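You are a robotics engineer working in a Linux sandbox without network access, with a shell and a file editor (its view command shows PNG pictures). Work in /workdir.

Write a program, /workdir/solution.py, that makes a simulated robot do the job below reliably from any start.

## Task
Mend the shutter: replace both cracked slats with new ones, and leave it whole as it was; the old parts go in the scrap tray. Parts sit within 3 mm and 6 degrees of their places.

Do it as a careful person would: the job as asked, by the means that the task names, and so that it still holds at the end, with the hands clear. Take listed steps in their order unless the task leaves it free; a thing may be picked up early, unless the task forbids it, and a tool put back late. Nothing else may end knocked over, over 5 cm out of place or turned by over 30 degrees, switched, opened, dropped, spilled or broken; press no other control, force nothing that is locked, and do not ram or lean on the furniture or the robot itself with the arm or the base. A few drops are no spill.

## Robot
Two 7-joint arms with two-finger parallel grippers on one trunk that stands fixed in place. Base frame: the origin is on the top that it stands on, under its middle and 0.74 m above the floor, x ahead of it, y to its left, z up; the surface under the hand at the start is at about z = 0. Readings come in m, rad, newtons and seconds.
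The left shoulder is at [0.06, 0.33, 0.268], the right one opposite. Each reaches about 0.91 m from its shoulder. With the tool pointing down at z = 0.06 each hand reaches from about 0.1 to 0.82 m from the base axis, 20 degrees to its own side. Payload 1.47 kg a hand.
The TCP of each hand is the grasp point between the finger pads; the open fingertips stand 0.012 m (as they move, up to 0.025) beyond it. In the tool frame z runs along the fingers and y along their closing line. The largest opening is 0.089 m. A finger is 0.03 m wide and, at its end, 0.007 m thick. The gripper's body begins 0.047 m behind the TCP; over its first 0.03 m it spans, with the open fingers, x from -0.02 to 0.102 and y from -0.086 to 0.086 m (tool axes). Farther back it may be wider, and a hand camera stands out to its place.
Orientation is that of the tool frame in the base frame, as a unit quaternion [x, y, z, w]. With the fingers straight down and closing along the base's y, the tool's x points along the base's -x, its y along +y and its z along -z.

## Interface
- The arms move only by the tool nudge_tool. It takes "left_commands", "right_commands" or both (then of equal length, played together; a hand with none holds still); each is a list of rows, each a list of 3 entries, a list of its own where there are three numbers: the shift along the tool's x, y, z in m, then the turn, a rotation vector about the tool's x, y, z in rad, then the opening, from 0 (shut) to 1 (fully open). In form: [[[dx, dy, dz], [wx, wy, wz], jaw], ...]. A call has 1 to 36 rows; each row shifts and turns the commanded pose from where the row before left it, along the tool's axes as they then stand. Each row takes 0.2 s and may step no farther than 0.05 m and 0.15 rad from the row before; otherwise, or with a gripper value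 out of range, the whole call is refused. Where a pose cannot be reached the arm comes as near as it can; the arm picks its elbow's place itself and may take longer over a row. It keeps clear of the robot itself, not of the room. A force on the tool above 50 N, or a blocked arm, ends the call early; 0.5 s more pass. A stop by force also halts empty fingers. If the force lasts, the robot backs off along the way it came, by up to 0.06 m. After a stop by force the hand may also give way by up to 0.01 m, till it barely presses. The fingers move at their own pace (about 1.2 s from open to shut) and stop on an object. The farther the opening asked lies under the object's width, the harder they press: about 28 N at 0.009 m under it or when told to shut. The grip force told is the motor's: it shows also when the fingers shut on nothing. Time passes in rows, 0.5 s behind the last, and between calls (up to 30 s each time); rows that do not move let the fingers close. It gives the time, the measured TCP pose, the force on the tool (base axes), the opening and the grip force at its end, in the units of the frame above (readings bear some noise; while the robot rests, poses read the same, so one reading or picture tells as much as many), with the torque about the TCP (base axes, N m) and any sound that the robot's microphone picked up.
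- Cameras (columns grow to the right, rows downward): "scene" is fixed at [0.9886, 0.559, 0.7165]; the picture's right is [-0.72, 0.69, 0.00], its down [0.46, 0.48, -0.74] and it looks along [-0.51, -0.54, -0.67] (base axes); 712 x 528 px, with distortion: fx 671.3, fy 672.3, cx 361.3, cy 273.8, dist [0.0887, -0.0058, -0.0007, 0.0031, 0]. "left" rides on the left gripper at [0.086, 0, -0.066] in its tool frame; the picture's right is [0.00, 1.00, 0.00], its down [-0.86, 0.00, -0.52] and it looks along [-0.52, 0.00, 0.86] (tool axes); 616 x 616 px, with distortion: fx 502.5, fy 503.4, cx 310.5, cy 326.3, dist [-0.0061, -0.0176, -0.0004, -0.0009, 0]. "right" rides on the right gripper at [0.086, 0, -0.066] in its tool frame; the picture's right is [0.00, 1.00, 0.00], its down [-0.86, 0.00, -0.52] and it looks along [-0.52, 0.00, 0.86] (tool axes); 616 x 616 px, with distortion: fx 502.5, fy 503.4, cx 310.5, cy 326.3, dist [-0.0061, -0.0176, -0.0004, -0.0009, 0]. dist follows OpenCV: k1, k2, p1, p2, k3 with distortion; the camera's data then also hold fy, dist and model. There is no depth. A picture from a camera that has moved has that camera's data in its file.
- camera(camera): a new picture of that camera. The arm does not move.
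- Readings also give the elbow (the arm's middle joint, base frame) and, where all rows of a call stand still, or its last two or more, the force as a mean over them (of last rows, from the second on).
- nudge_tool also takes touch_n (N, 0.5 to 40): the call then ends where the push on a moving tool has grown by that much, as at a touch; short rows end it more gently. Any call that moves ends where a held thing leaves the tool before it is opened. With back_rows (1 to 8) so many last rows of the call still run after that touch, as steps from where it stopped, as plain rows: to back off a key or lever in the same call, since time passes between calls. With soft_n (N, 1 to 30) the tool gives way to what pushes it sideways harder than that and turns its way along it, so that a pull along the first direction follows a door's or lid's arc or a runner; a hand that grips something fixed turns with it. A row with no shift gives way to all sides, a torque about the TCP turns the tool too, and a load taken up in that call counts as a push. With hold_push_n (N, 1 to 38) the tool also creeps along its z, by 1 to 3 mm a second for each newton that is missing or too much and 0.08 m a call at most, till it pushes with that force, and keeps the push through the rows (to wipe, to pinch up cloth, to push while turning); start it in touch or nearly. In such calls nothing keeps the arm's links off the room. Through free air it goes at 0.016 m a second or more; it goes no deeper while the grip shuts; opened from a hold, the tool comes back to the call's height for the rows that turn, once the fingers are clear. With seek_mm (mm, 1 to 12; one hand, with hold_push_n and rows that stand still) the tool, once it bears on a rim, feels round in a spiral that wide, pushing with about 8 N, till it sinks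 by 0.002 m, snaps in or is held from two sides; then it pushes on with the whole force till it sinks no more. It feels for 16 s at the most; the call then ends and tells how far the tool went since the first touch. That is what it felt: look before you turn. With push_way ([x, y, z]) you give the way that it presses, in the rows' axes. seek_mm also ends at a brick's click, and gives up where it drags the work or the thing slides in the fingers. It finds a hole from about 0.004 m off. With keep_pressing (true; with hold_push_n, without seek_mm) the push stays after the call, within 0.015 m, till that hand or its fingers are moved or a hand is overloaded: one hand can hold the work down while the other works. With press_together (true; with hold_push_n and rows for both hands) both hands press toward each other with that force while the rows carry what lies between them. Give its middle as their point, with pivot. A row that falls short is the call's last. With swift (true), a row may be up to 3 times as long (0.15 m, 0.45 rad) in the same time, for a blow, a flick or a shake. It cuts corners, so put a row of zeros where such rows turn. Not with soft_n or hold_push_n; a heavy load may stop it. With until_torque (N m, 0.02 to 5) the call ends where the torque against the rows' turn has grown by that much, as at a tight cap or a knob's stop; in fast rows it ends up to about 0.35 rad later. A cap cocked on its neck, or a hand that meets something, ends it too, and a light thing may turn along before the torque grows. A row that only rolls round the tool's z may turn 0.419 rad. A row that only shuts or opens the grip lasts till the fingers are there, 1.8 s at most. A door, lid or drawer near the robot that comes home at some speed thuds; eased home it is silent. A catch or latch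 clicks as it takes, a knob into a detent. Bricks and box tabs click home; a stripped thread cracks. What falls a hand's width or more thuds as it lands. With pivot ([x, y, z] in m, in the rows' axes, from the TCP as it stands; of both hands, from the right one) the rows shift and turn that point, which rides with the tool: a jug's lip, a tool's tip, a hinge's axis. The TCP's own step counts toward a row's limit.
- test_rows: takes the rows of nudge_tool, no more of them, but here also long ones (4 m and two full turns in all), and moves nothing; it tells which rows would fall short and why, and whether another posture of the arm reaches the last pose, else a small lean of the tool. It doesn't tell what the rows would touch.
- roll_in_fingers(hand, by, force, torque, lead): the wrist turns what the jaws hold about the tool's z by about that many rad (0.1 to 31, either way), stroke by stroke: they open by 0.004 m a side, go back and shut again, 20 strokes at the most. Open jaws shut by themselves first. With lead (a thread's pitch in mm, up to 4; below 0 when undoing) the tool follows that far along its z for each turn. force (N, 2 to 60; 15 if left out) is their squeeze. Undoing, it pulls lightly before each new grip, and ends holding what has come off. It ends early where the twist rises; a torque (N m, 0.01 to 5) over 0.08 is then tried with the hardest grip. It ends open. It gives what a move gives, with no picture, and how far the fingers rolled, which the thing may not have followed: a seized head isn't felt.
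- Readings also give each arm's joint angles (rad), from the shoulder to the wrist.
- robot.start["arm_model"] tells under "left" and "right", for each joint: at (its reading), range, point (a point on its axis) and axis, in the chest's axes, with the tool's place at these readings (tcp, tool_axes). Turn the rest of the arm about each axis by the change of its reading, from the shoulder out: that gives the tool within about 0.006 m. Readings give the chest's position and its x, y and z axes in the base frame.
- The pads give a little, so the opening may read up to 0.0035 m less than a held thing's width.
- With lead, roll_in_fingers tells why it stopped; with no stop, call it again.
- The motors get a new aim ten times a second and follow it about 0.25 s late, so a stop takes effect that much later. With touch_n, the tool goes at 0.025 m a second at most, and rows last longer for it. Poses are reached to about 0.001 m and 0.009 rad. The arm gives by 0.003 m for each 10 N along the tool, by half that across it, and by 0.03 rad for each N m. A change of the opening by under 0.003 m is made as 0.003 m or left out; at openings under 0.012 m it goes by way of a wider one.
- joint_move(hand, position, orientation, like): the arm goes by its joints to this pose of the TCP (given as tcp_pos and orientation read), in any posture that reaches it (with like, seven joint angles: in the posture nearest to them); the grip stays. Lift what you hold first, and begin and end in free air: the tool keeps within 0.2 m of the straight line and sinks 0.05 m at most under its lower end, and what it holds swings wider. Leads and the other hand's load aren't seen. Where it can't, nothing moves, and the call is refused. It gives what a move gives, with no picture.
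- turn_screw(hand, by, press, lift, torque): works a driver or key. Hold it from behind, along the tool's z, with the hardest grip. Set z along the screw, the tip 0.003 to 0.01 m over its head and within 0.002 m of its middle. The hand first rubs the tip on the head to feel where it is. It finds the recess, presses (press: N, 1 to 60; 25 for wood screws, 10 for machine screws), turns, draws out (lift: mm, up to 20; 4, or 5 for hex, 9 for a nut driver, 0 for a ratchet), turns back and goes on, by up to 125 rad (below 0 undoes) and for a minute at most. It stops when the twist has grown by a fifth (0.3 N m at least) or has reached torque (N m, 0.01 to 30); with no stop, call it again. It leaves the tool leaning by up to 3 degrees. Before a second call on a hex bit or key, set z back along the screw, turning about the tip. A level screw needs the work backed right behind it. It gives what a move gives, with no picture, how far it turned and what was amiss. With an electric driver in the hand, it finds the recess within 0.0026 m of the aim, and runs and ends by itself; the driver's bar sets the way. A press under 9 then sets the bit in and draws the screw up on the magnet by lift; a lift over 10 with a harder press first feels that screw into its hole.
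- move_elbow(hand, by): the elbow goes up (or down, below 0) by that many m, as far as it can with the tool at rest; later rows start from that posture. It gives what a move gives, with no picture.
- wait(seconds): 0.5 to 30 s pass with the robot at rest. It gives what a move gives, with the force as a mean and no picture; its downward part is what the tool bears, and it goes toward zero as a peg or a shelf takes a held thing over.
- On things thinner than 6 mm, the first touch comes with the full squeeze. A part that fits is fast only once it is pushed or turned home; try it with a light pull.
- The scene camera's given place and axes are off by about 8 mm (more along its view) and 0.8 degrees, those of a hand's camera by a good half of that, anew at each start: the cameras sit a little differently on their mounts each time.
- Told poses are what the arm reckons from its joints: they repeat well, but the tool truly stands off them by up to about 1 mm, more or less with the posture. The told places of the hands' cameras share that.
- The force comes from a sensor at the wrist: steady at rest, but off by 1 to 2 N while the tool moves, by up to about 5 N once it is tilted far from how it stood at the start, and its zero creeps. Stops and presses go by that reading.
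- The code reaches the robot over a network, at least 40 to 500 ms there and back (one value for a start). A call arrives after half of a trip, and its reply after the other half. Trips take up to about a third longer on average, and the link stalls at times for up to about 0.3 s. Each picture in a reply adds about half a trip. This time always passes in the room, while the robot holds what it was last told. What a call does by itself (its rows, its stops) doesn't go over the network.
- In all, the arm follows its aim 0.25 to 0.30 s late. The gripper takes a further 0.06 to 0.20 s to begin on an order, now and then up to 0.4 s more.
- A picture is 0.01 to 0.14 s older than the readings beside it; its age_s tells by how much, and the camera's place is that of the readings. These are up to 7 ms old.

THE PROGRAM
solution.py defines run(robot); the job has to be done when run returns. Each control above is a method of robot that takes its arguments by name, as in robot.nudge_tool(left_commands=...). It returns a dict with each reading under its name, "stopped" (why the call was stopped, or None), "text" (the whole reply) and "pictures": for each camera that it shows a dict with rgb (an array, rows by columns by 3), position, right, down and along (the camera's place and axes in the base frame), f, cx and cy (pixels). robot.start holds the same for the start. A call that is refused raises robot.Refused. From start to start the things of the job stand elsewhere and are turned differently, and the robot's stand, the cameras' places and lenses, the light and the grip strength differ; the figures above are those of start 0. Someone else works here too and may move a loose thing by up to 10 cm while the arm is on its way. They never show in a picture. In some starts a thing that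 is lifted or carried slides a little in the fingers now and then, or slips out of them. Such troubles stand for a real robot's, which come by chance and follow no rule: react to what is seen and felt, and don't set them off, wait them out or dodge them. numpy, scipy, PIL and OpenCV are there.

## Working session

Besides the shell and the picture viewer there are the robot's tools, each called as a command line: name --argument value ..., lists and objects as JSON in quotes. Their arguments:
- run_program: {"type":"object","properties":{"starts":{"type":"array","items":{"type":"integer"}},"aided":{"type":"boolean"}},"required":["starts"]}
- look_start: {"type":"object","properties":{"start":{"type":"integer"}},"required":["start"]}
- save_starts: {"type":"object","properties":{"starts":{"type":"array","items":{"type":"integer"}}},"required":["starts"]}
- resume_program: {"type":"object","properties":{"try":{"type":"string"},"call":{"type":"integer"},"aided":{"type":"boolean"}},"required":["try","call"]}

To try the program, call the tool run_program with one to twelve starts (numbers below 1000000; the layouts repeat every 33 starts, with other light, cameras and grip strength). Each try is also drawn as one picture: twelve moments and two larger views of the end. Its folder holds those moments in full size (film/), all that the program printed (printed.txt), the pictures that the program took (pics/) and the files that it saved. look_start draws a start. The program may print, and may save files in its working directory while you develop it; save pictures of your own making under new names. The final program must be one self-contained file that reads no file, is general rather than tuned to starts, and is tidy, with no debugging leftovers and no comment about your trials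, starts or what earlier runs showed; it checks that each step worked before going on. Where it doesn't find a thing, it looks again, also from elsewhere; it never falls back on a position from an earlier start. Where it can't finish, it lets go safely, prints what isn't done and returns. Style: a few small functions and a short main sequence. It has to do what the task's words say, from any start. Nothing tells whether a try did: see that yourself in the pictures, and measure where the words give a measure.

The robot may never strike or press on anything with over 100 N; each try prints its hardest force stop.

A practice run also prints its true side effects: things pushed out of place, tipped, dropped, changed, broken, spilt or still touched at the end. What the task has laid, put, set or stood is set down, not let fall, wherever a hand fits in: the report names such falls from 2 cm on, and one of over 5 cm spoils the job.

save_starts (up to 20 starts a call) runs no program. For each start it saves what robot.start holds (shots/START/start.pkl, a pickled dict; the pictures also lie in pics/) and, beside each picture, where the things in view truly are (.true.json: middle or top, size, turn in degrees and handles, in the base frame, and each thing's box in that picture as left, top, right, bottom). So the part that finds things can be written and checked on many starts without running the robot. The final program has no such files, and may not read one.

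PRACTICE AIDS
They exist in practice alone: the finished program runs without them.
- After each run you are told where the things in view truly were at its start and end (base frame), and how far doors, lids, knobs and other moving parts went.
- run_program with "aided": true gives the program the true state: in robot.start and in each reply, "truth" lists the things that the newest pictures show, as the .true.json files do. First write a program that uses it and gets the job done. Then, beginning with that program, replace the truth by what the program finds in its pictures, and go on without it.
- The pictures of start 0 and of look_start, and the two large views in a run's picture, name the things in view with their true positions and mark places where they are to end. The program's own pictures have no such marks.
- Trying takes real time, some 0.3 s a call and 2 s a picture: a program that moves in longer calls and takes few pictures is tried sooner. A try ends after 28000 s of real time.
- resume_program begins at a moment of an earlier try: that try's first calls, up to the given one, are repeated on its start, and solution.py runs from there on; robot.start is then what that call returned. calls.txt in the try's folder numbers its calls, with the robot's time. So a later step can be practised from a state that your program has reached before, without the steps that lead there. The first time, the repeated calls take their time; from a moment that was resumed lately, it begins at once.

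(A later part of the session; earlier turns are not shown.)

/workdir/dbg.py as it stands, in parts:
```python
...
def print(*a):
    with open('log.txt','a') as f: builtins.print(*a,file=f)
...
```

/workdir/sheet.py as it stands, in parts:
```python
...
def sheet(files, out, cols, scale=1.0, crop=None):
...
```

View /workdir/runs/024_start101/film.png

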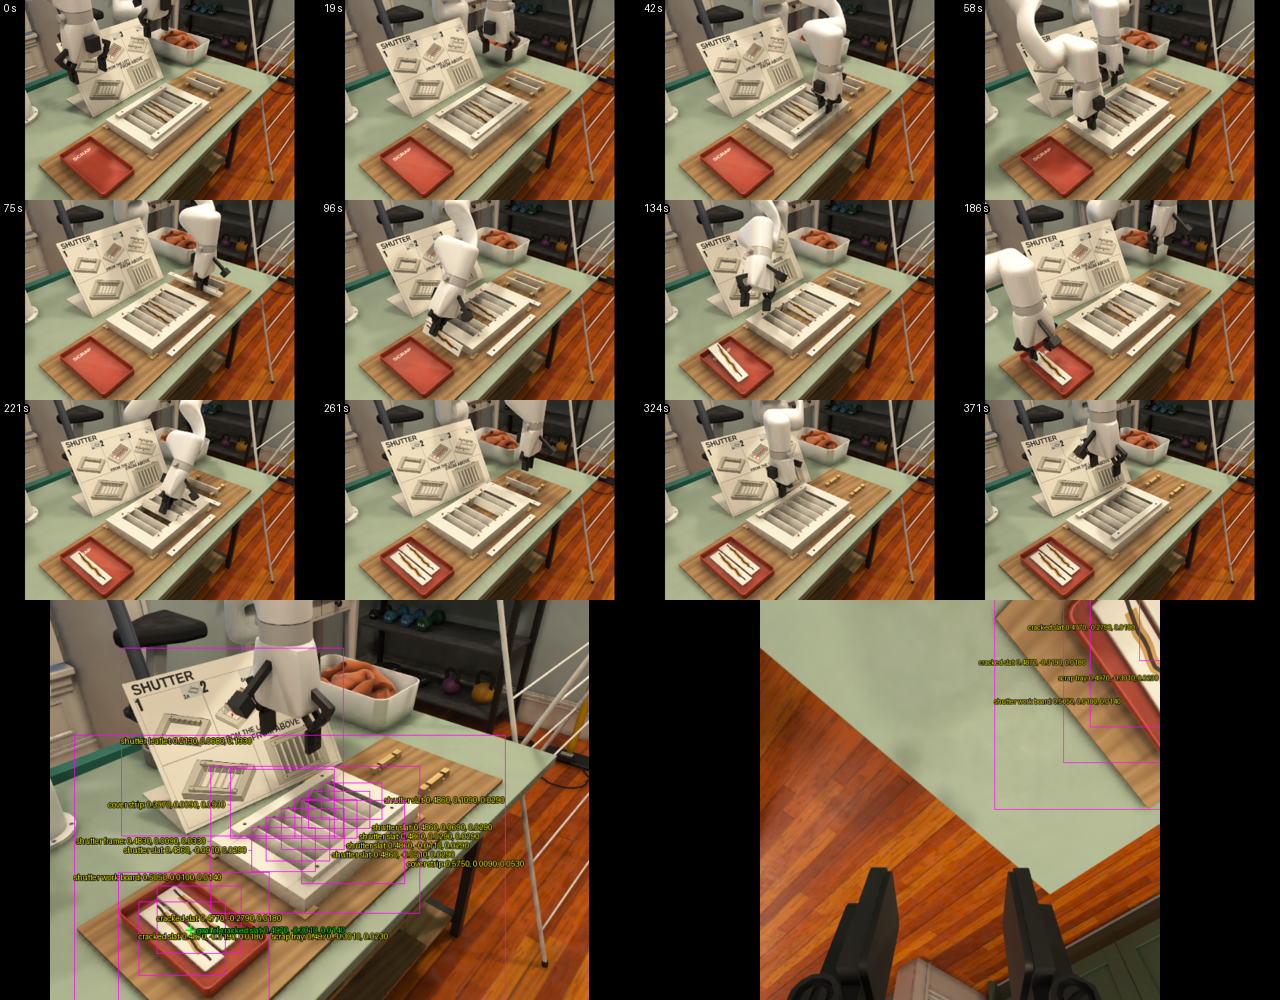

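```bash
cd /workdir && cat sheet.py && cat dbg.py && cat devsolution.py && cat ev && grep -v nudge_tool runs/024_start101/calls.txt | tr '\n' ';' && ls runs/024_start101/pics/*.png | xargs -n1 basename | tr '\n' ' '
```

```text
import sys, cv2, numpy as np
def sheet(files, out, cols, scale=1.0, crop=None):
    ims=[]
    for f in files:
        im=cv2.imread(f) if isinstance(f,str) else f
        if crop: im=im[crop[1]:crop[3],crop[0]:crop[2]]
        im=cv2.resize(im,None,fx=scale,fy=scale,interpolation=cv2.INTER_AREA if scale<1 else cv2.INTER_CUBIC)
        if isinstance(f,str): cv2.putText(im,f[-28:],(3,14),0,0.45,(0,255,255),1)
        ims.append(im)
    h=max(i.shape[0] for i in ims); w=max(i.shape[1] for i in ims)
    rows=(len(ims)+cols-1)//cols
    S=np.zeros((rows*h,cols*w,3),np.uint8)
    for k,i in enumerate(ims): S[k//cols*h:k//cols*h+i.shape[0],k%cols*w:k%cols*w+i.shape[1]]=i
    cv2.imwrite(out,S)
"""Development wrapper: logs every call, and the truth where there is one. The program itself never sees the truth."""
import numpy as np, pickle, sys, builtins, time
np.set_printoptions(precision=4,suppress=True,linewidth=200)
def print(*a):
    with open('log.txt','a') as f: builtins.print(*a,file=f)
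SPY=None
class Spy:
    def __init__(s,robot,drop=None):
        global SPY; SPY=s
        s.r=robot; s.start=dict(robot.start); s.Refused=robot.Refused; s.n=0; s.known=[]; s.drop=drop; s.T=None; s.last=None
        s.truth(s.start.pop('truth',None))
    def truth(s,T):
        if T: s.T=T
        for t in T or []:
            if 'centre' not in t or 'yaw' not in t or t['centre'][2]<-0.1 and 'sl' not in t['name'] and 'strip' not in t['name']: continue
            same=[k for k in s.known if k['name']==t['name'] and np.linalg.norm(np.subtract(k['centre'],t['centre']))<0.0025 and abs(k['tilt']-t['tilt'])<4]
            if not same:
                if s.n: print('      TRUE',t['name'],t['centre'],'yaw',t['yaw'],'tilt',t['tilt'],t['foot_top_z'])
                s.known.append(t)
    def __getattr__(s,name):
        def call(**kw):
            s.n+=1
            f=sys._getframe(1); names=[]
            while f and f.f_code.co_name not in('run','mend'): names.append(f.f_code.co_name); f=f.f_back
            where='>'.join(n for n in names[::-1] if n not in('send','move','insist','<listcomp>','<dictcomp>','<lambda>','<genexpr>'))
            r=s.drop(s,where,kw) if s.drop and name=='nudge_tool' else None
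            if r is None: r=getattr(s.r,name)(**kw)
            if name=='camera':
                pickle.dump(dict(r,last=s.last),open(f'p{s.n:03d}.pkl','wb')); print(f'{s.n:3d} PIC {kw["camera"]} {where}')
            else:
                h='left' if 'left_commands' in kw or kw.get('hand')=='left' else 'right'
                if h+'_tcp_pos' in r:
                    s.last={k:v for k,v in r.items() if k not in('text','pictures','truth')}
                    st=r['stopped'] or ''
                    if 'as much as was asked' in st: st='TOUCH'
                    print(f"{s.n:3d} {h[0]} t={r['time_s']:.0f} {where} p={r[h+'_tcp_pos']} f={r[h+'_ft_force']} o={r[h+'_opening']} {r.get('heard','')} {st and 'STOP '+st}")
                else: print(s.n,name,r['text'])
                if 'left_elbow' in r:
                    with open('joints.txt','a') as f: builtins.print(repr((s.n,where,r['left_joint angles'],r['right_joint angles'])),file=f)
            r=dict(r); s.truth(r.pop('truth',None))
            return r
        return call
def note(*a):
    out=[]
    for x in a:
        if isinstance(x,np.ndarray) and x.shape==(4,4):
            from scipy.spatial.transform import Rotation
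            out.append(f"{x[:3,3]} ypr={np.round(Rotation.from_matrix(x[:3,:3]).as_euler('ZXY',degrees=True),2)}")
        elif isinstance(x,(float,np.floating)): out.append(f'{x:.3f}')
        else: out.append(str(x))
    print('    #',*out)
def dump(views,**k):
    pickle.dump(dict(k,views=[(v.lens,v.mount) for v in views],truth=SPY.T),open(f'h{SPY.n:03d}.pkl','wb'))
class Dropper:
    """Test rig: lets go of the carried part at a random row, to exercise the recovery."""
    def __init__(s,seed,chance,most=99,only=''): s.g=np.random.default_rng(seed); s.chance=chance; s.left=most; s.only=only
    def __call__(s,spy,where,kw):
        import re
        rows=kw.get('left_commands')
        if not rows or not spy.last or rows[0][2]>0 or spy.last['left_opening']<0.004 or len(kw)>1 or not s.left: return
        if any(w in where for w in('jaws','regrasp','let_go','press')) or not re.search(s.only,where): return
        if where.endswith('pull>back') : return
        length=sum(np.linalg.norm(r[0]) for r in rows)
        if s.g.random()>s.chance*(length+0.02)/0.3: return
        s.left-=1; k=int(s.g.integers(len(rows))); w=(spy.last['left_opening']+0.012)/0.089
        print('    DROP',where,k,'of',len(rows))
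        spy.r.nudge_tool(left_commands=rows[:k]+[[r[0],r[1],w] for r in rows[k:k+3]])
        spy.r.nudge_tool(left_commands=[[[0,0,-0.03],[0,0,0],w]])
        r=dict(spy.r.nudge_tool(left_commands=[[[0,0,0],[0,0,0],0]])); r['stopped']='the held thing left the tool'
        return r
import sys; sys.path.insert(0,'/workdir')
import job, dbg
job.note=dbg.note; job.dump=dbg.dump
def run(robot):
    job.run(dbg.Spy(robot))
#!/bin/bash
# events around drops
for d in /workdir/runs/$1; do echo "== $(basename $d)"; awk '
/TRUE/ && /slat|strip/ {t=$0; sub(/tilt [0-9]+ /,"&@",t); sub(/@.*/,"",t); next}
/TRUE/ && /leaflet|scrap tray/ {print; next}
/# plan left -1.[0-9]* \[-?0\. +-?0\. / {next}
/# in / { if ($0 ~ /\[/) {gsub(/\[|\]/," "); if ($5>4) printf "in(%.1f %.1f %.1f) ", $3,$4,$5}; next}
/TROUBLE the part slipped/ {print " slip"; next}
/DROP|TROUBLE|# scan|# plan|# drag|STOP [^Tt]|STOP th[^e]|regrasp>grip/ { if ($0 ~ /# scan/ && t) {print t; t=""}; print; next}
' $d/log.txt | sed 's/, /,/g; s/  */ /g; s/\[ /[/g; s/fetch_upright>//; s/stopped in row [0-9]* //' | cut -c1-${2:-170}; tail -2 $d/printed.txt 2>/dev/null; done
1 2.5 s joint_move;2 7.4 s joint_move;4 10.6 s camera;6 13.7 s camera;8 15.5 s camera;10 18.9 s camera;12 21.2 s camera;24 41.7 s joint_move;26 42.8 s camera;33 52.6 s camera;46 72.4 s joint_move;48 75.5 s camera;55 84.7 s camera;62 95.9 s camera;69 105.4 s camera;71 110.0 s joint_move;72 110.0 s camera;73 111.8 s joint_move;74 111.9 s camera;75 113.9 s joint_move;76 114.0 s camera;81 138.5 s joint_move;82 138.6 s camera;83 140.5 s joint_move;84 140.6 s camera;85 142.8 s joint_move;86 142.9 s camera;102 193.2 s joint_move;103 194.4 s move_elbow;105 197.7 s camera;108 202.8 s camera;115 213.7 s camera;129 232.2 s camera;135 242.9 s move_elbow;137 245.6 s camera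;144 256.7 s camera;146 261.3 s camera;153 272.5 s camera;166 291.2 s camera;174 304.6 s camera;180 311.1 s camera;196 333.8 s camera;203 344.2 s camera;217 367.9 s joint_move;219 371.0 s camera;000_left.png 000_right.png 000_scene.png 005_left.png 008_left.png 010_left.png 013_left.png 015_left.png 033_left.png 042_left.png 061_left.png 069_left.png 078_left.png 087_left.png 091_left.png 093_left.png 095_left.png 102_left.png 104_left.png 107_left.png 130_left.png 133_left.png 141_left.png 156_left.png 166_left.png 173_left.png 176_left.png 183_left.png 198_left.png 206_left.png 213_left.png 230_left.png 238_left.png 255_left.png 
```

```bash
cd /workdir && python -c "
from sheet import sheet
d='runs/024_start101/pics/'
sheet([d+f'{n:03d}_left.png' for n in (69,78,87,91,93,95,102,104,107,130,133,141)],'v/a.png',4,0.6)
import glob
f=sorted(glob.glob('runs/024_start101/film/*'));print(f)
sheet(f[4:9],'v/b.png',3,0.8)
"
```

```text
['runs/024_start101/film/00_0s.png', 'runs/024_start101/film/01_19s.png', 'runs/024_start101/film/02_42s.png', 'runs/024_start101/film/03_58s.png', 'runs/024_start101/film/04_75s.png', 'runs/024_start101/film/05_96s.png', 'runs/024_start101/film/06_134s.png', 'runs/024_start101/film/07_186s.png', 'runs/024_start101/film/08_221s.png', 'runs/024_start101/film/09_261s.png', 'runs/024_start101/film/10_324s.png', 'runs/024_start101/film/11_371s.png']
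```

View /workdir/v/a.png

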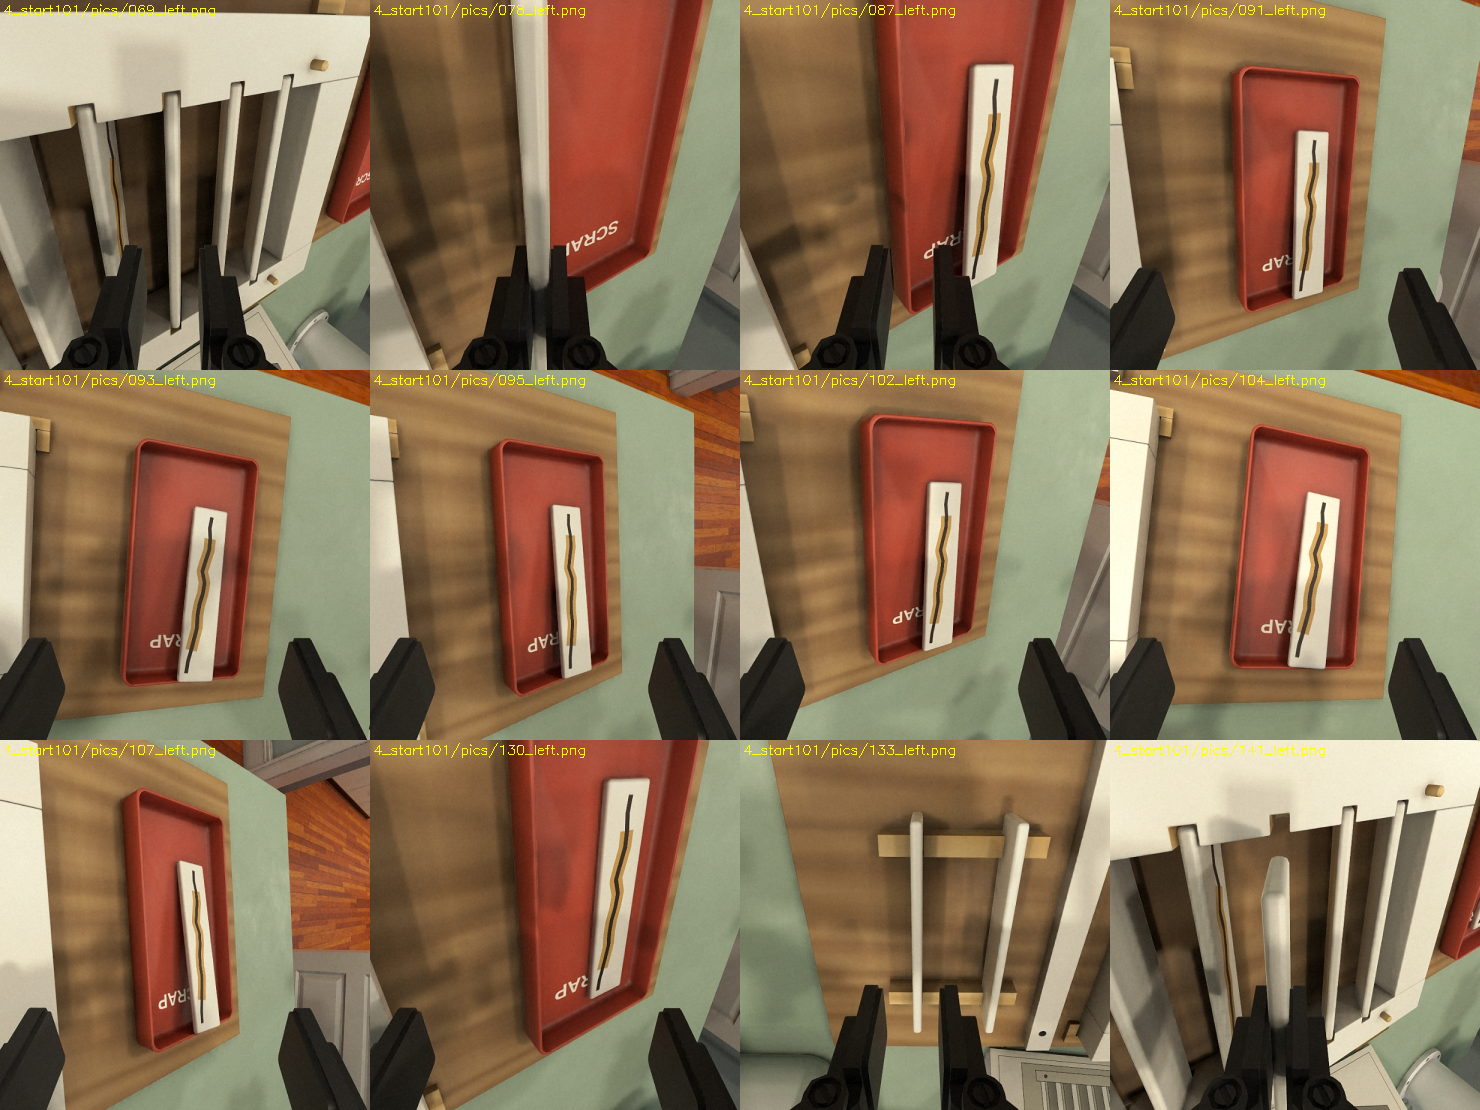

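View /workdir/v/b.png

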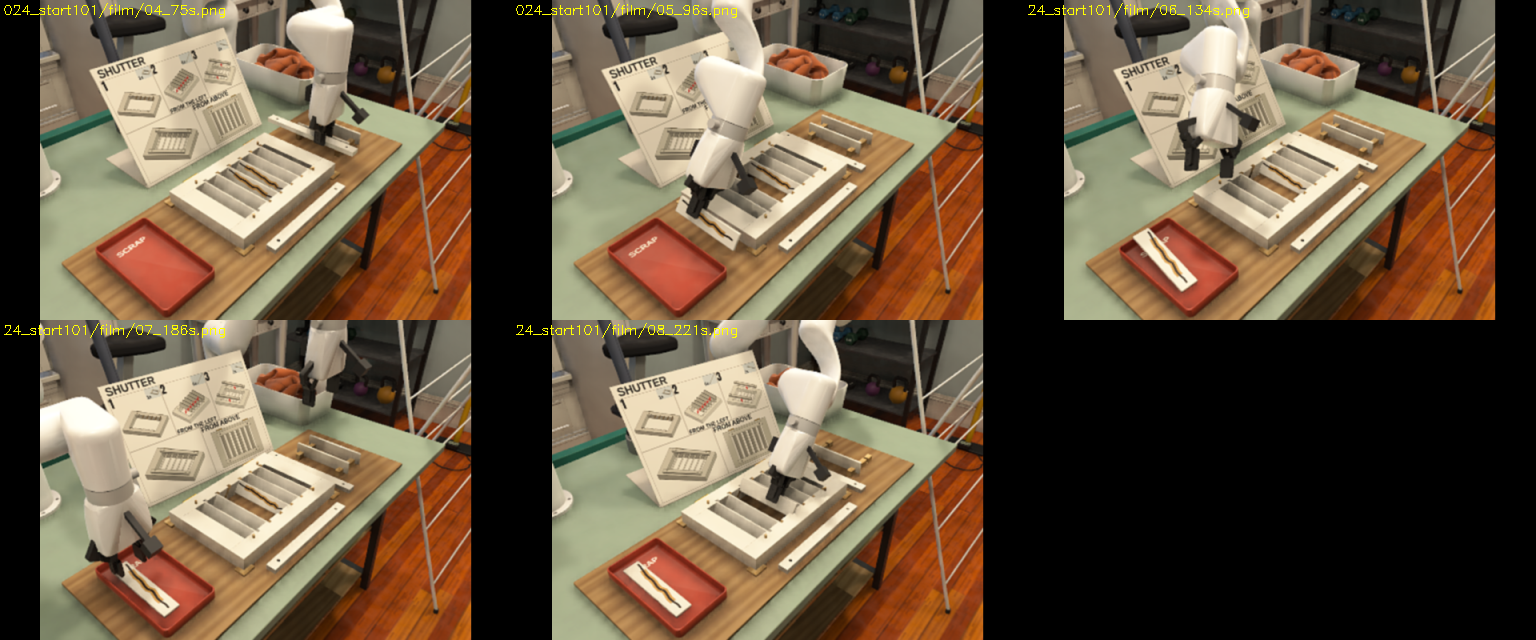

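```bash
cd /workdir && cat > ps.py <<'E'
import sys,glob
from sheet import sheet
d=glob.glob('runs/'+sys.argv[1])[0]
a,b=int(sys.argv[2]),int(sys.argv[3])
f=[x for x in sorted(glob.glob(d+'/pics/*.png')) if a<=int(x.split('/')[-1][:3])<=b]
print([x.split('/')[-1] for x in f])
sheet(f,sys.argv[5] if len(sys.argv)>5 else 'v/a.png',4,float(sys.argv[4]) if len(sys.argv)>4 else 0.55)
E
for s in 103 105 107 108 111; do echo $s; ls runs/024_start$s/pics/*.png | xargs -n1 basename | sed 's/_left.png//' | tr '\n' ' '; echo; done; cat clr.py; python ps.py 023_start110 184 260 0.6
```

```text
103
000 000_right.png 000_scene.png 005 008 010 013 015 033 043 061 070 079 088 091 099 118 128 136 139 148 164 172 190 200 202 204 217 219 221 229 239 259 
105
000 000_right.png 000_scene.png 005 008 010 013 015 033 042 060 068 077 086 089 097 114 122 130 134 136 138 145 147 149 153 155 157 175 178 180 183 190 204 217 219 222 230 247 255 275 
107
000 000_right.png 000_scene.png 005 008 010 013 015 033 042 060 068 078 086 089 097 114 122 130 133 141 155 170 179 197 205 214 235 
108
000 000_right.png 000_scene.png 005 008 010 013 015 033 042 060 068 077 086 089 103 105 107 119 135 143 151 154 162 180 188 197 215 225 245 
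111
000 000_right.png 000_scene.png 005 008 010 013 015 033 042 060 068 079 087 090 098 114 123 131 134 142 156 165 174 184 192 195 203 206 208 210 218 236 245 266 
from kin import *
import sys,glob
def seg(a,b,n=25): return np.linspace(a,b,n)
def leaf(n):
    t=[t for t in truth(n%33) if 'leaflet' in t['name']]
    if not t: return None
    P=place(*t[0]['centre'][:2],yaw=t[0]['yaw']-90)
    return apply(P,[(0.0965-0.16*k,y,0.265*k) for k in np.linspace(0,1,20) for y in np.linspace(-0.21,0.21,43)])
def gaps(hand,q,L):
    p=fk(hand,q,points=True); T=fk(hand,q)
    links={'up':seg(p[1],p[2]),'fore':seg(p[3],p[4]),'wrist':seg(p[6],T[:3,3])}
    return {k:norm(v[:,None]-L,axis=2).min() for k,v in links.items()},p
if __name__=='__main__':
  for d in sorted(glob.glob('runs/'+sys.argv[1])):
    n=int(d.split('start')[1]); L=leaf(n); print('==',d)
    if L is None: continue
    for line in open(d+'/joints.txt'):
        k,where,ql,qr=eval(line)
        for hand,q in (('left',ql),('right',qr)):
            g,p=gaps(hand,q,L)
            if min(g.values())<float(sys.argv[2]): print(k,hand[0],where[-40:],{a:round(b*1000) for a,b in g.items() if b<0.09},'q',np.round(q[:4],2),'tcp',fk(hand,q)[:3,3])
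['184_left.png', '192_left.png', '199_left.png', '205_left.png', '215_left.png', '224_left.png', '235_left.png', '243_left.png', '246_left.png', '248_left.png', '250_left.png', '258_left.png']
```

View /workdir/v/a.png

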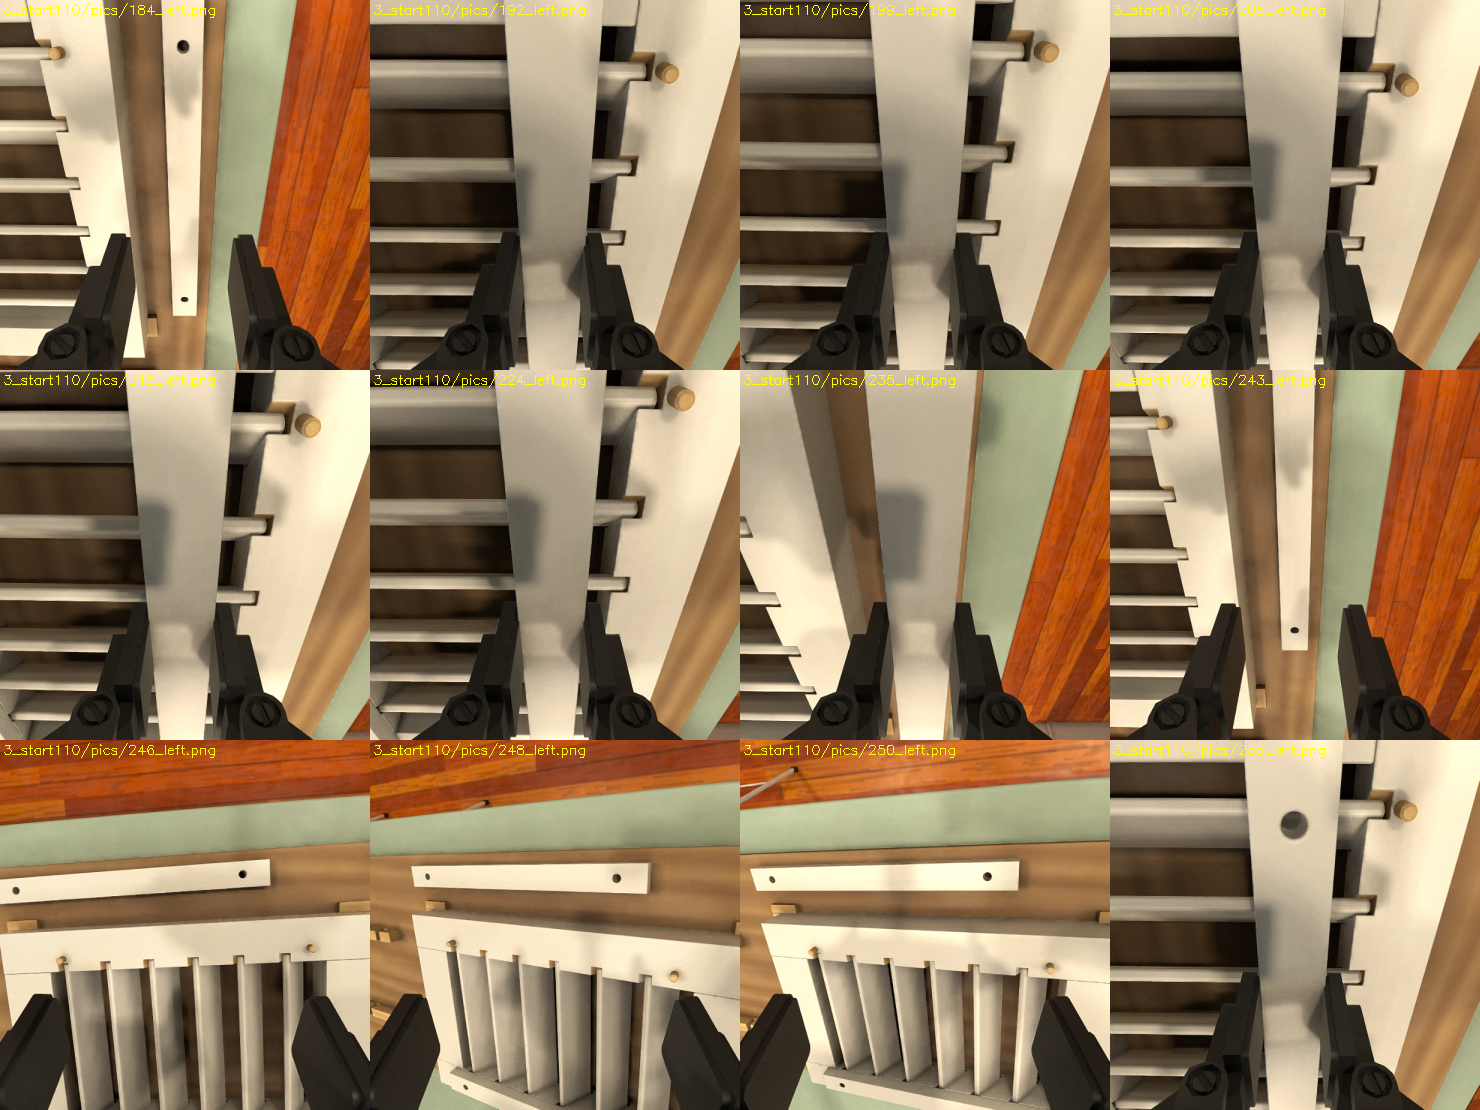

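```bash
cd /workdir && python ps.py 024_start111 165 245 0.55 v/a.png; python ps.py 024_start103 164 240 0.55 v/b.png
```

```text
['165_left.png', '174_left.png', '184_left.png', '192_left.png', '195_left.png', '203_left.png', '206_left.png', '208_left.png', '210_left.png', '218_left.png', '236_left.png', '245_left.png']
['164_left.png', '172_left.png', '190_left.png', '200_left.png', '202_left.png', '204_left.png', '217_left.png', '219_left.png', '221_left.png', '229_left.png', '239_left.png']
```

View /workdir/v/a.png

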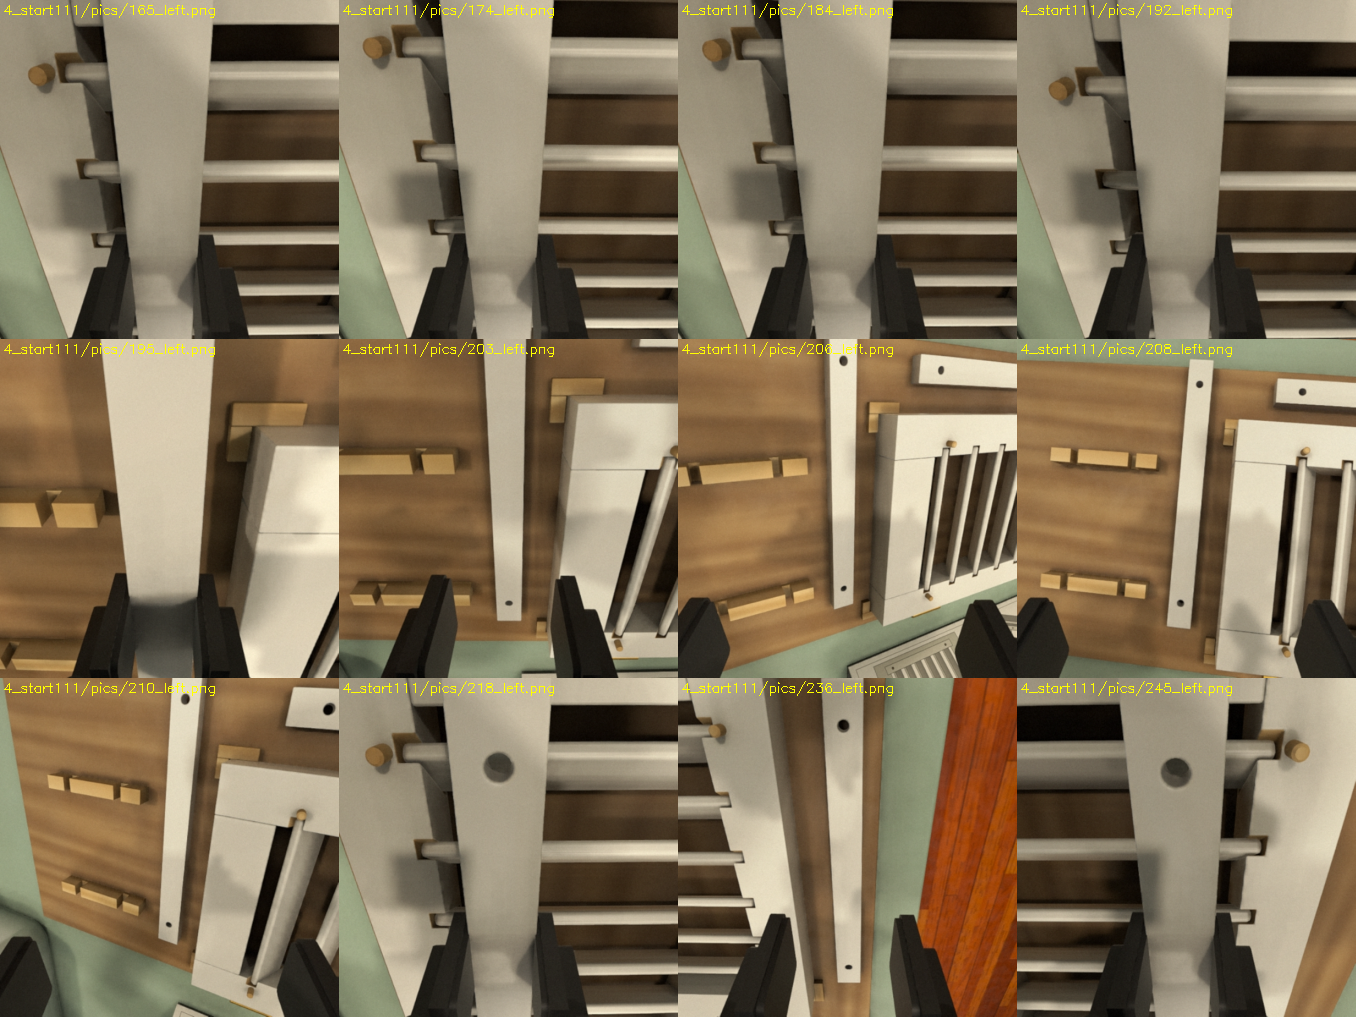

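View /workdir/v/b.png

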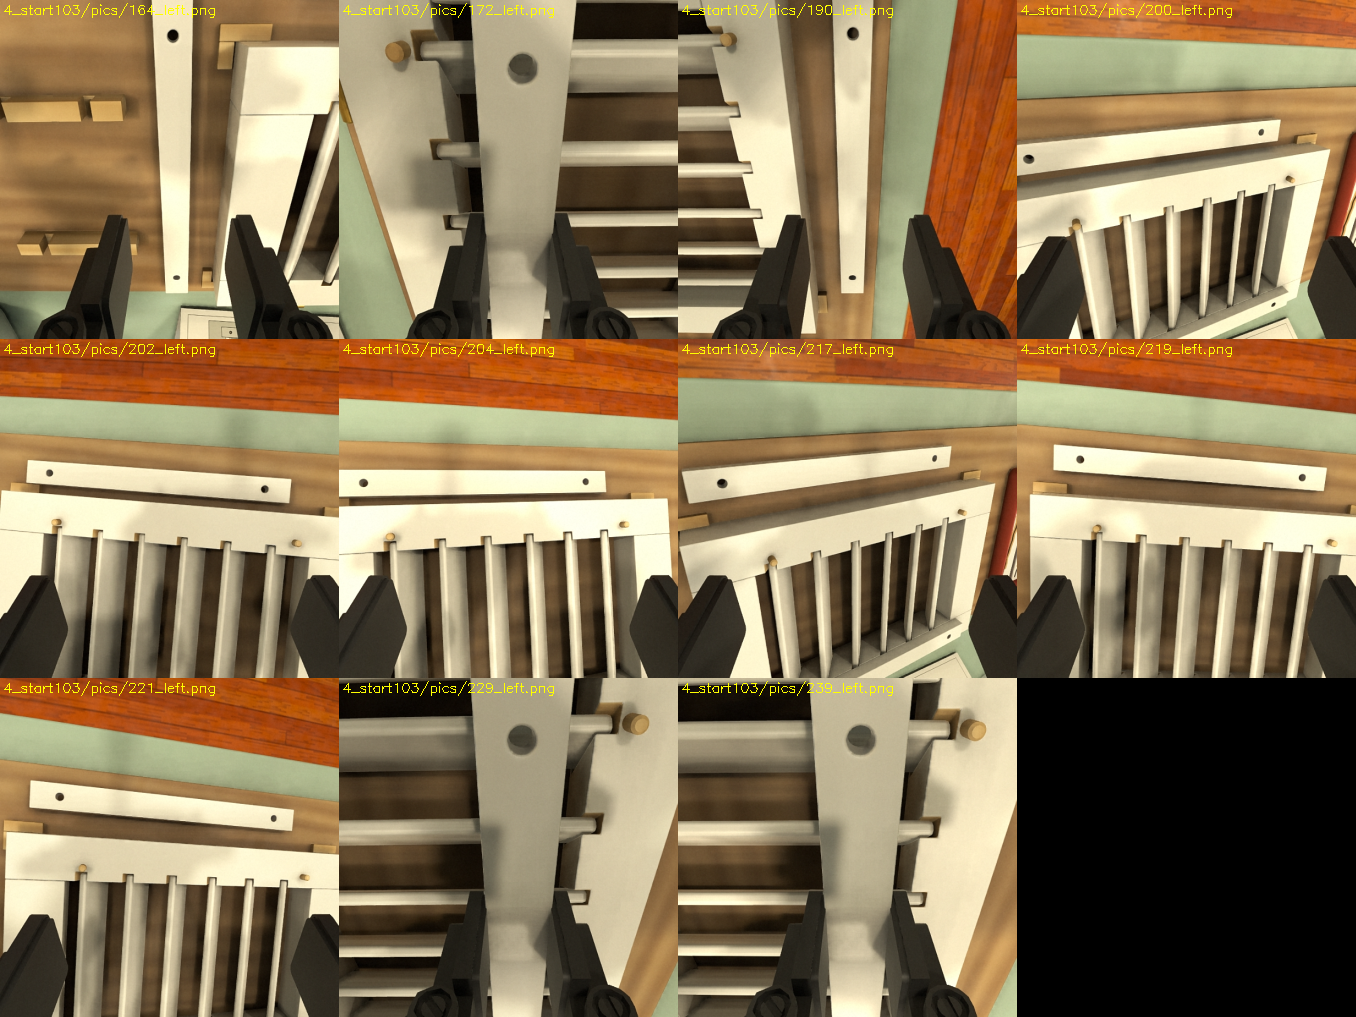

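```bash
cd /workdir && python ps.py 024_start108 86 162 0.55 v/a.png; python ps.py 024_start105 114 222 0.45 v/b.png;  python ps.py 024_start107 130 170 0.55 v/c.png
```

```text
['086_left.png', '089_left.png', '103_left.png', '105_left.png', '107_left.png', '119_left.png', '135_left.png', '143_left.png', '151_left.png', '154_left.png', '162_left.png']
['114_left.png', '122_left.png', '130_left.png', '134_left.png', '136_left.png', '138_left.png', '145_left.png', '147_left.png', '149_left.png', '153_left.png', '155_left.png', '157_left.png', '175_left.png', '178_left.png', '180_left.png', '183_left.png', '190_left.png', '204_left.png', '217_left.png', '219_left.png', '222_left.png']
['130_left.png', '133_left.png', '141_left.png', '155_left.png', '170_left.png']
```

View /workdir/v/a.png

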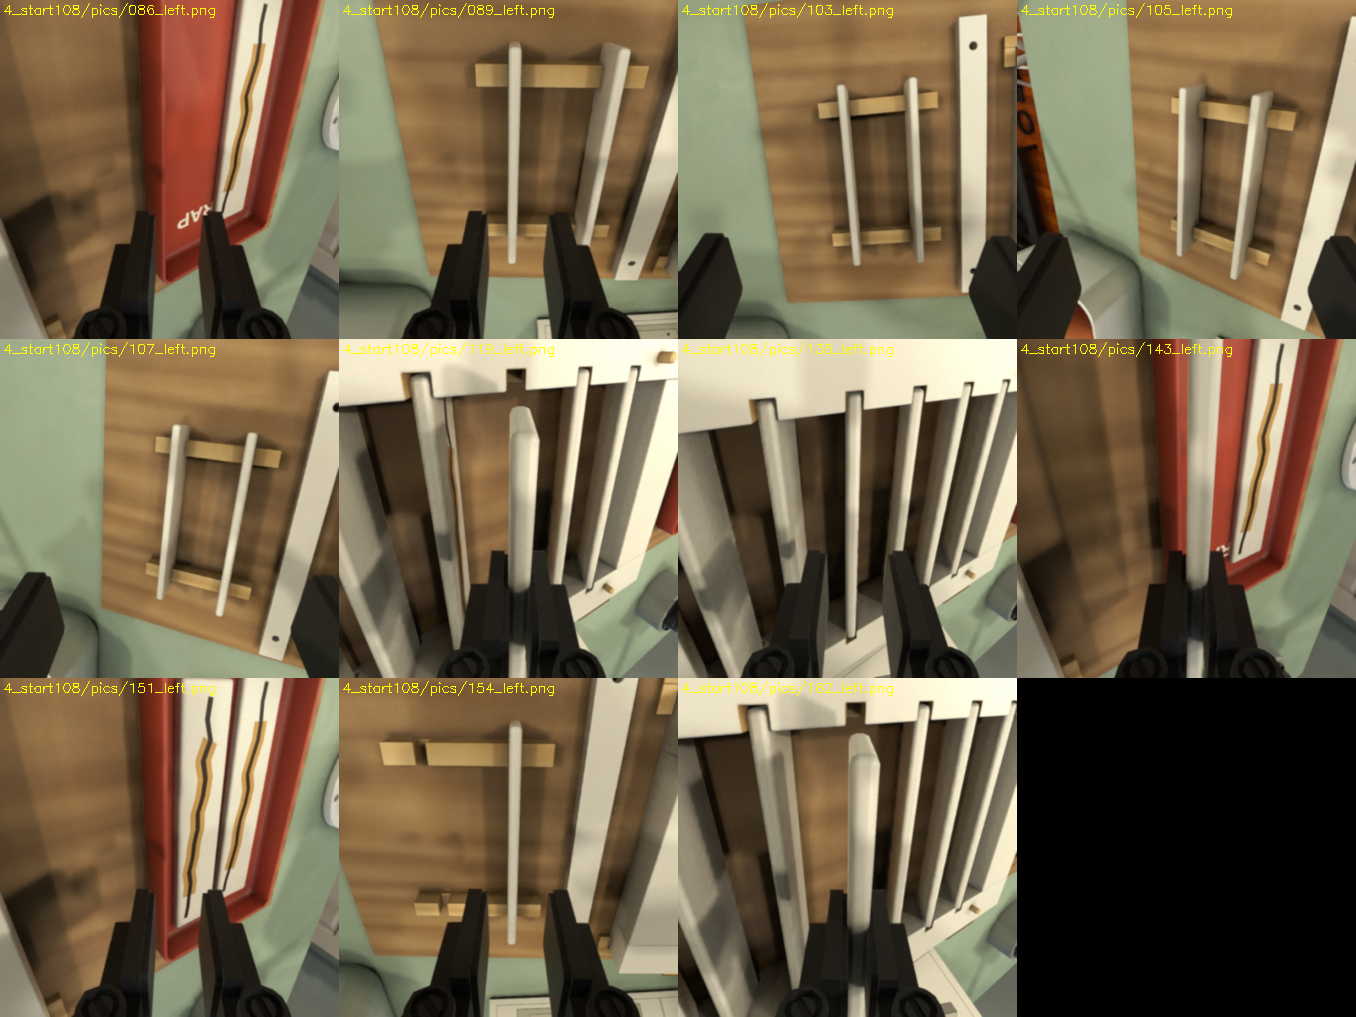

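View /workdir/v/b.png

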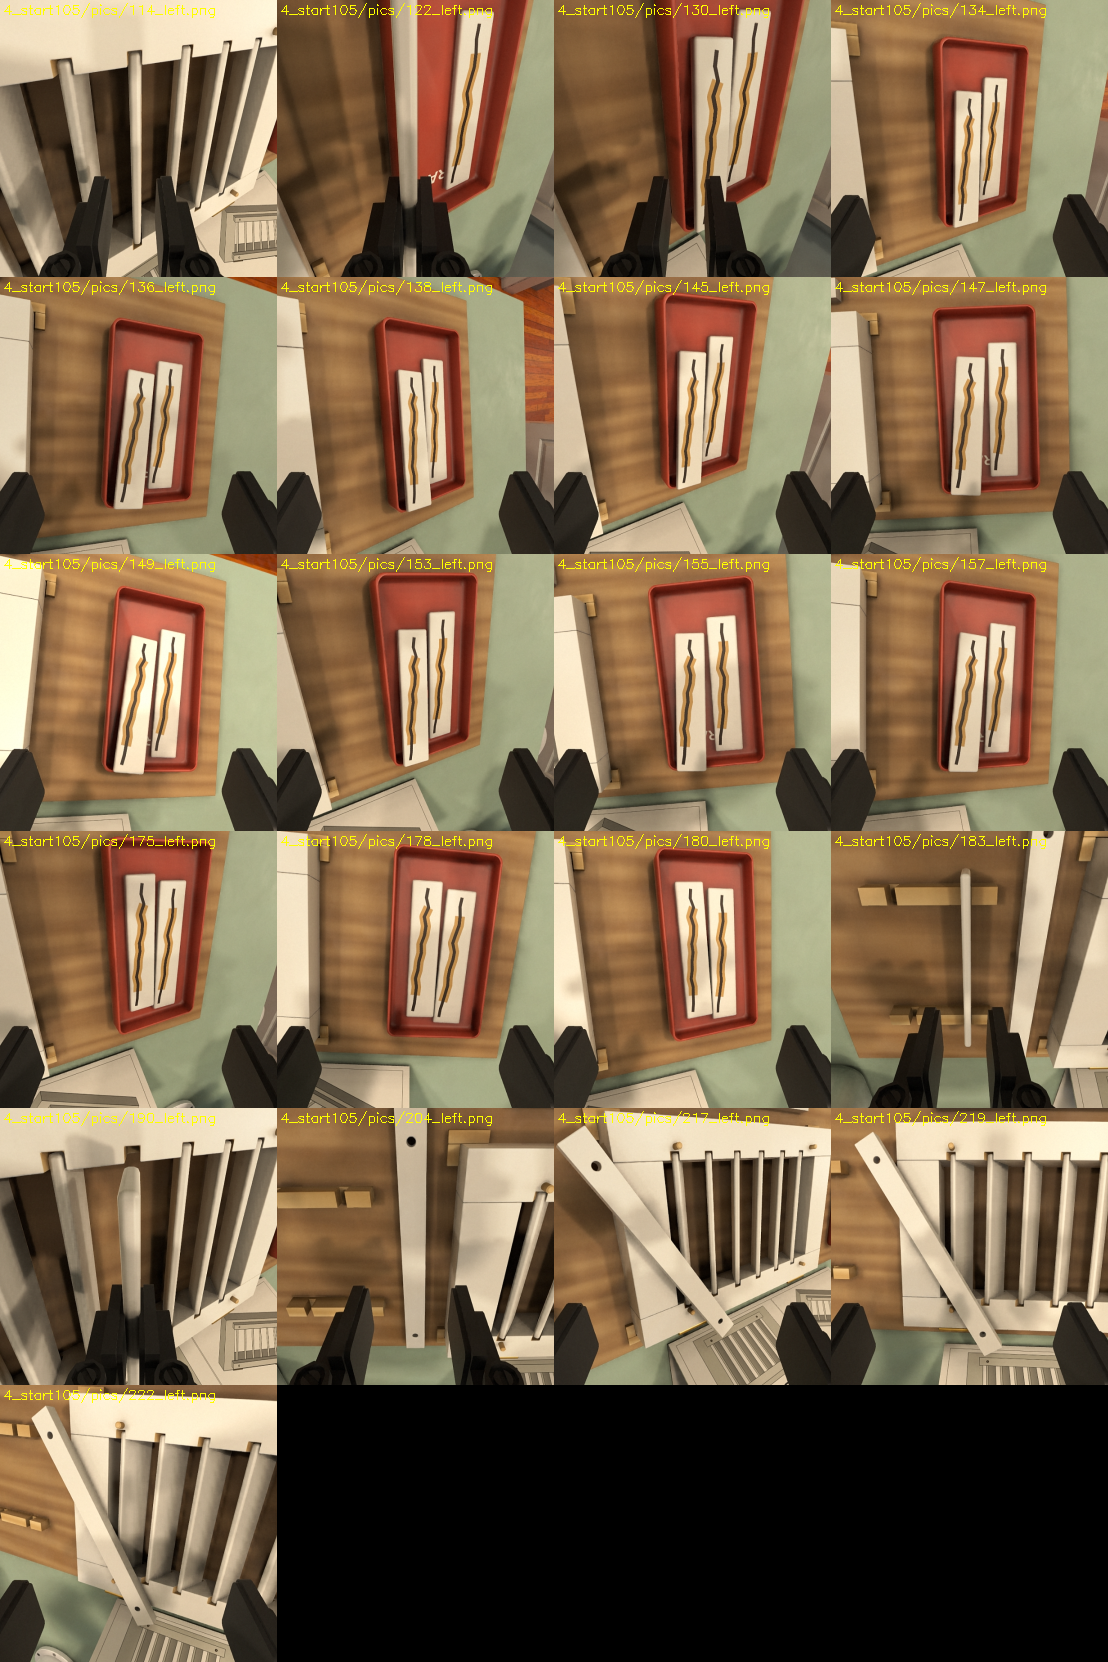

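View /workdir/v/c.png

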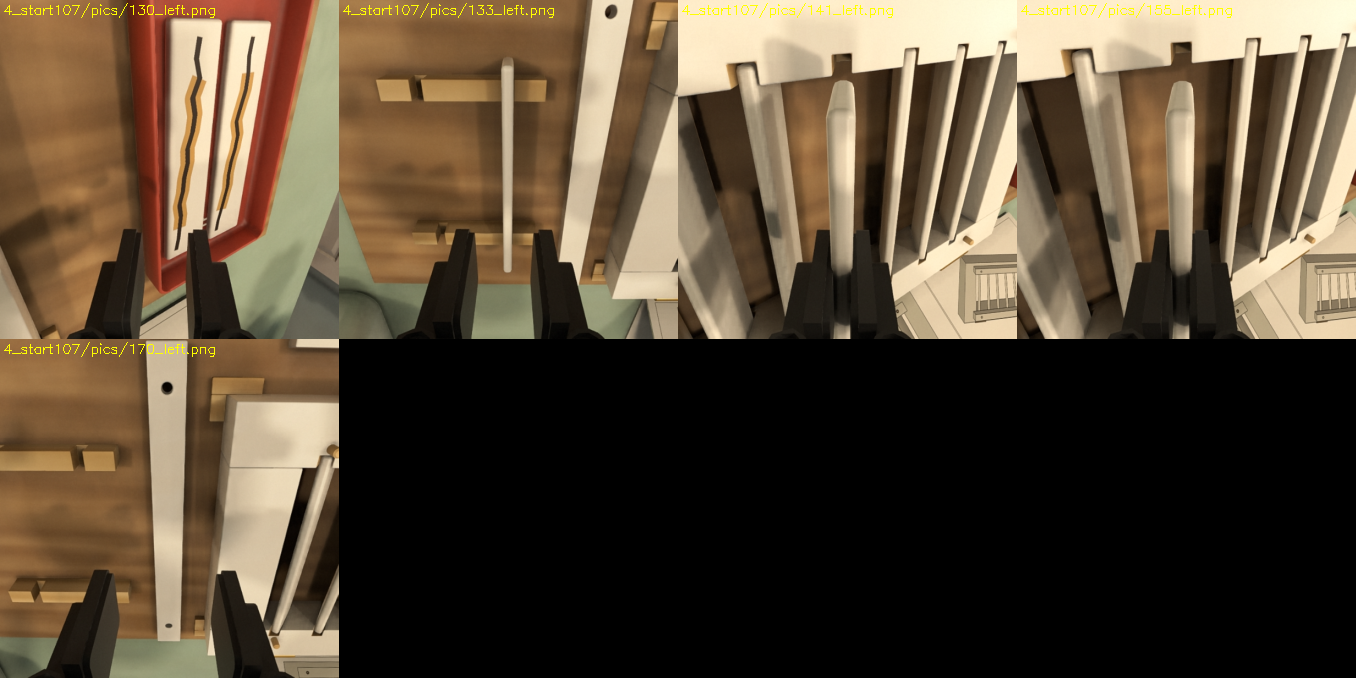

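```bash
cd /workdir && cp vis.py old/vis_e.py && cp job.py old/job_e.py && cp final.py old/final_e.py && cp devsolution.py solution.py && cat build.py && grep -n "note(\|dump(" job.py vis.py
```

```text
import re
HEAD='''"""Mends a louvred shutter: takes off its two cover strips, swaps the cracked slats and snaps the strips back on.

Every part is measured with the hand's camera before it is taken and before it is set in. A part that has
slipped or been moved is searched for, picked up from wherever it lies, and its step is begun again.
"""
import contextlib
'''
v=open('vis.py').read(); j=open('job.py').read()
j=j[j.index('\n\n# The work.'):]
j=''.join(l for l in j.splitlines(True) if not re.match(r'\s*(note|dump)\(',l))
src=HEAD+v+j
open('final.py','w').write(src)
for n,l in enumerate(src.splitlines(),1):
    if len(l)>120: print(n,len(l),l.strip()[:70])
print(len(src.splitlines()),'lines')
job.py:3:def note(*a, **k): pass
job.py:4:def dump(*a, **k): pass
job.py:106:    note("white", sample(view.white, view.project(apply(seat, face))).mean())
job.py:185:            note("droop", droop)
job.py:287:        note("plan", self.hand, lowest, *(best and (np.round(untwist(inv(part.grasp) @ inv(best[0]) @ best[1]) * ([1000] * 3 + [57.3] * 3), 1), best[2]) or ()))
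job.py:314:        note("drag", shift)
job.py:404:            note("coarse", self.shutter, score)
job.py:413:            note("survey", pose, quality, untwist(views[0].mount) * 1000)
job.py:443:        note("shutter", pose, quality)
job.py:451:        note("tray", pose, quality)
job.py:473:        note("held", np.round(untwist(inv(guess) @ pose) * ([1000] * 3 + [57.3] * 3), 2), quality)
job.py:485:        note("lying", pose, quality)
job.py:502:        note("scan", pose, score)
job.py:503:        dump(views=views, cracked=cracked, is_cracked=part.cracked, solid=self.obstacles(part, GROOVED), board=board, boxes=self.whites(part), size=part.size, centre=levelled(guess), pose=pose)
job.py:612:        note("in", untwist(inv(seat) @ self.arm.pose @ inv(part.held)) * 1000)
job.py:654:        note("pressed", proud * 1000, arm.heard)
job.py:731:                note("TROUBLE", trouble)
```

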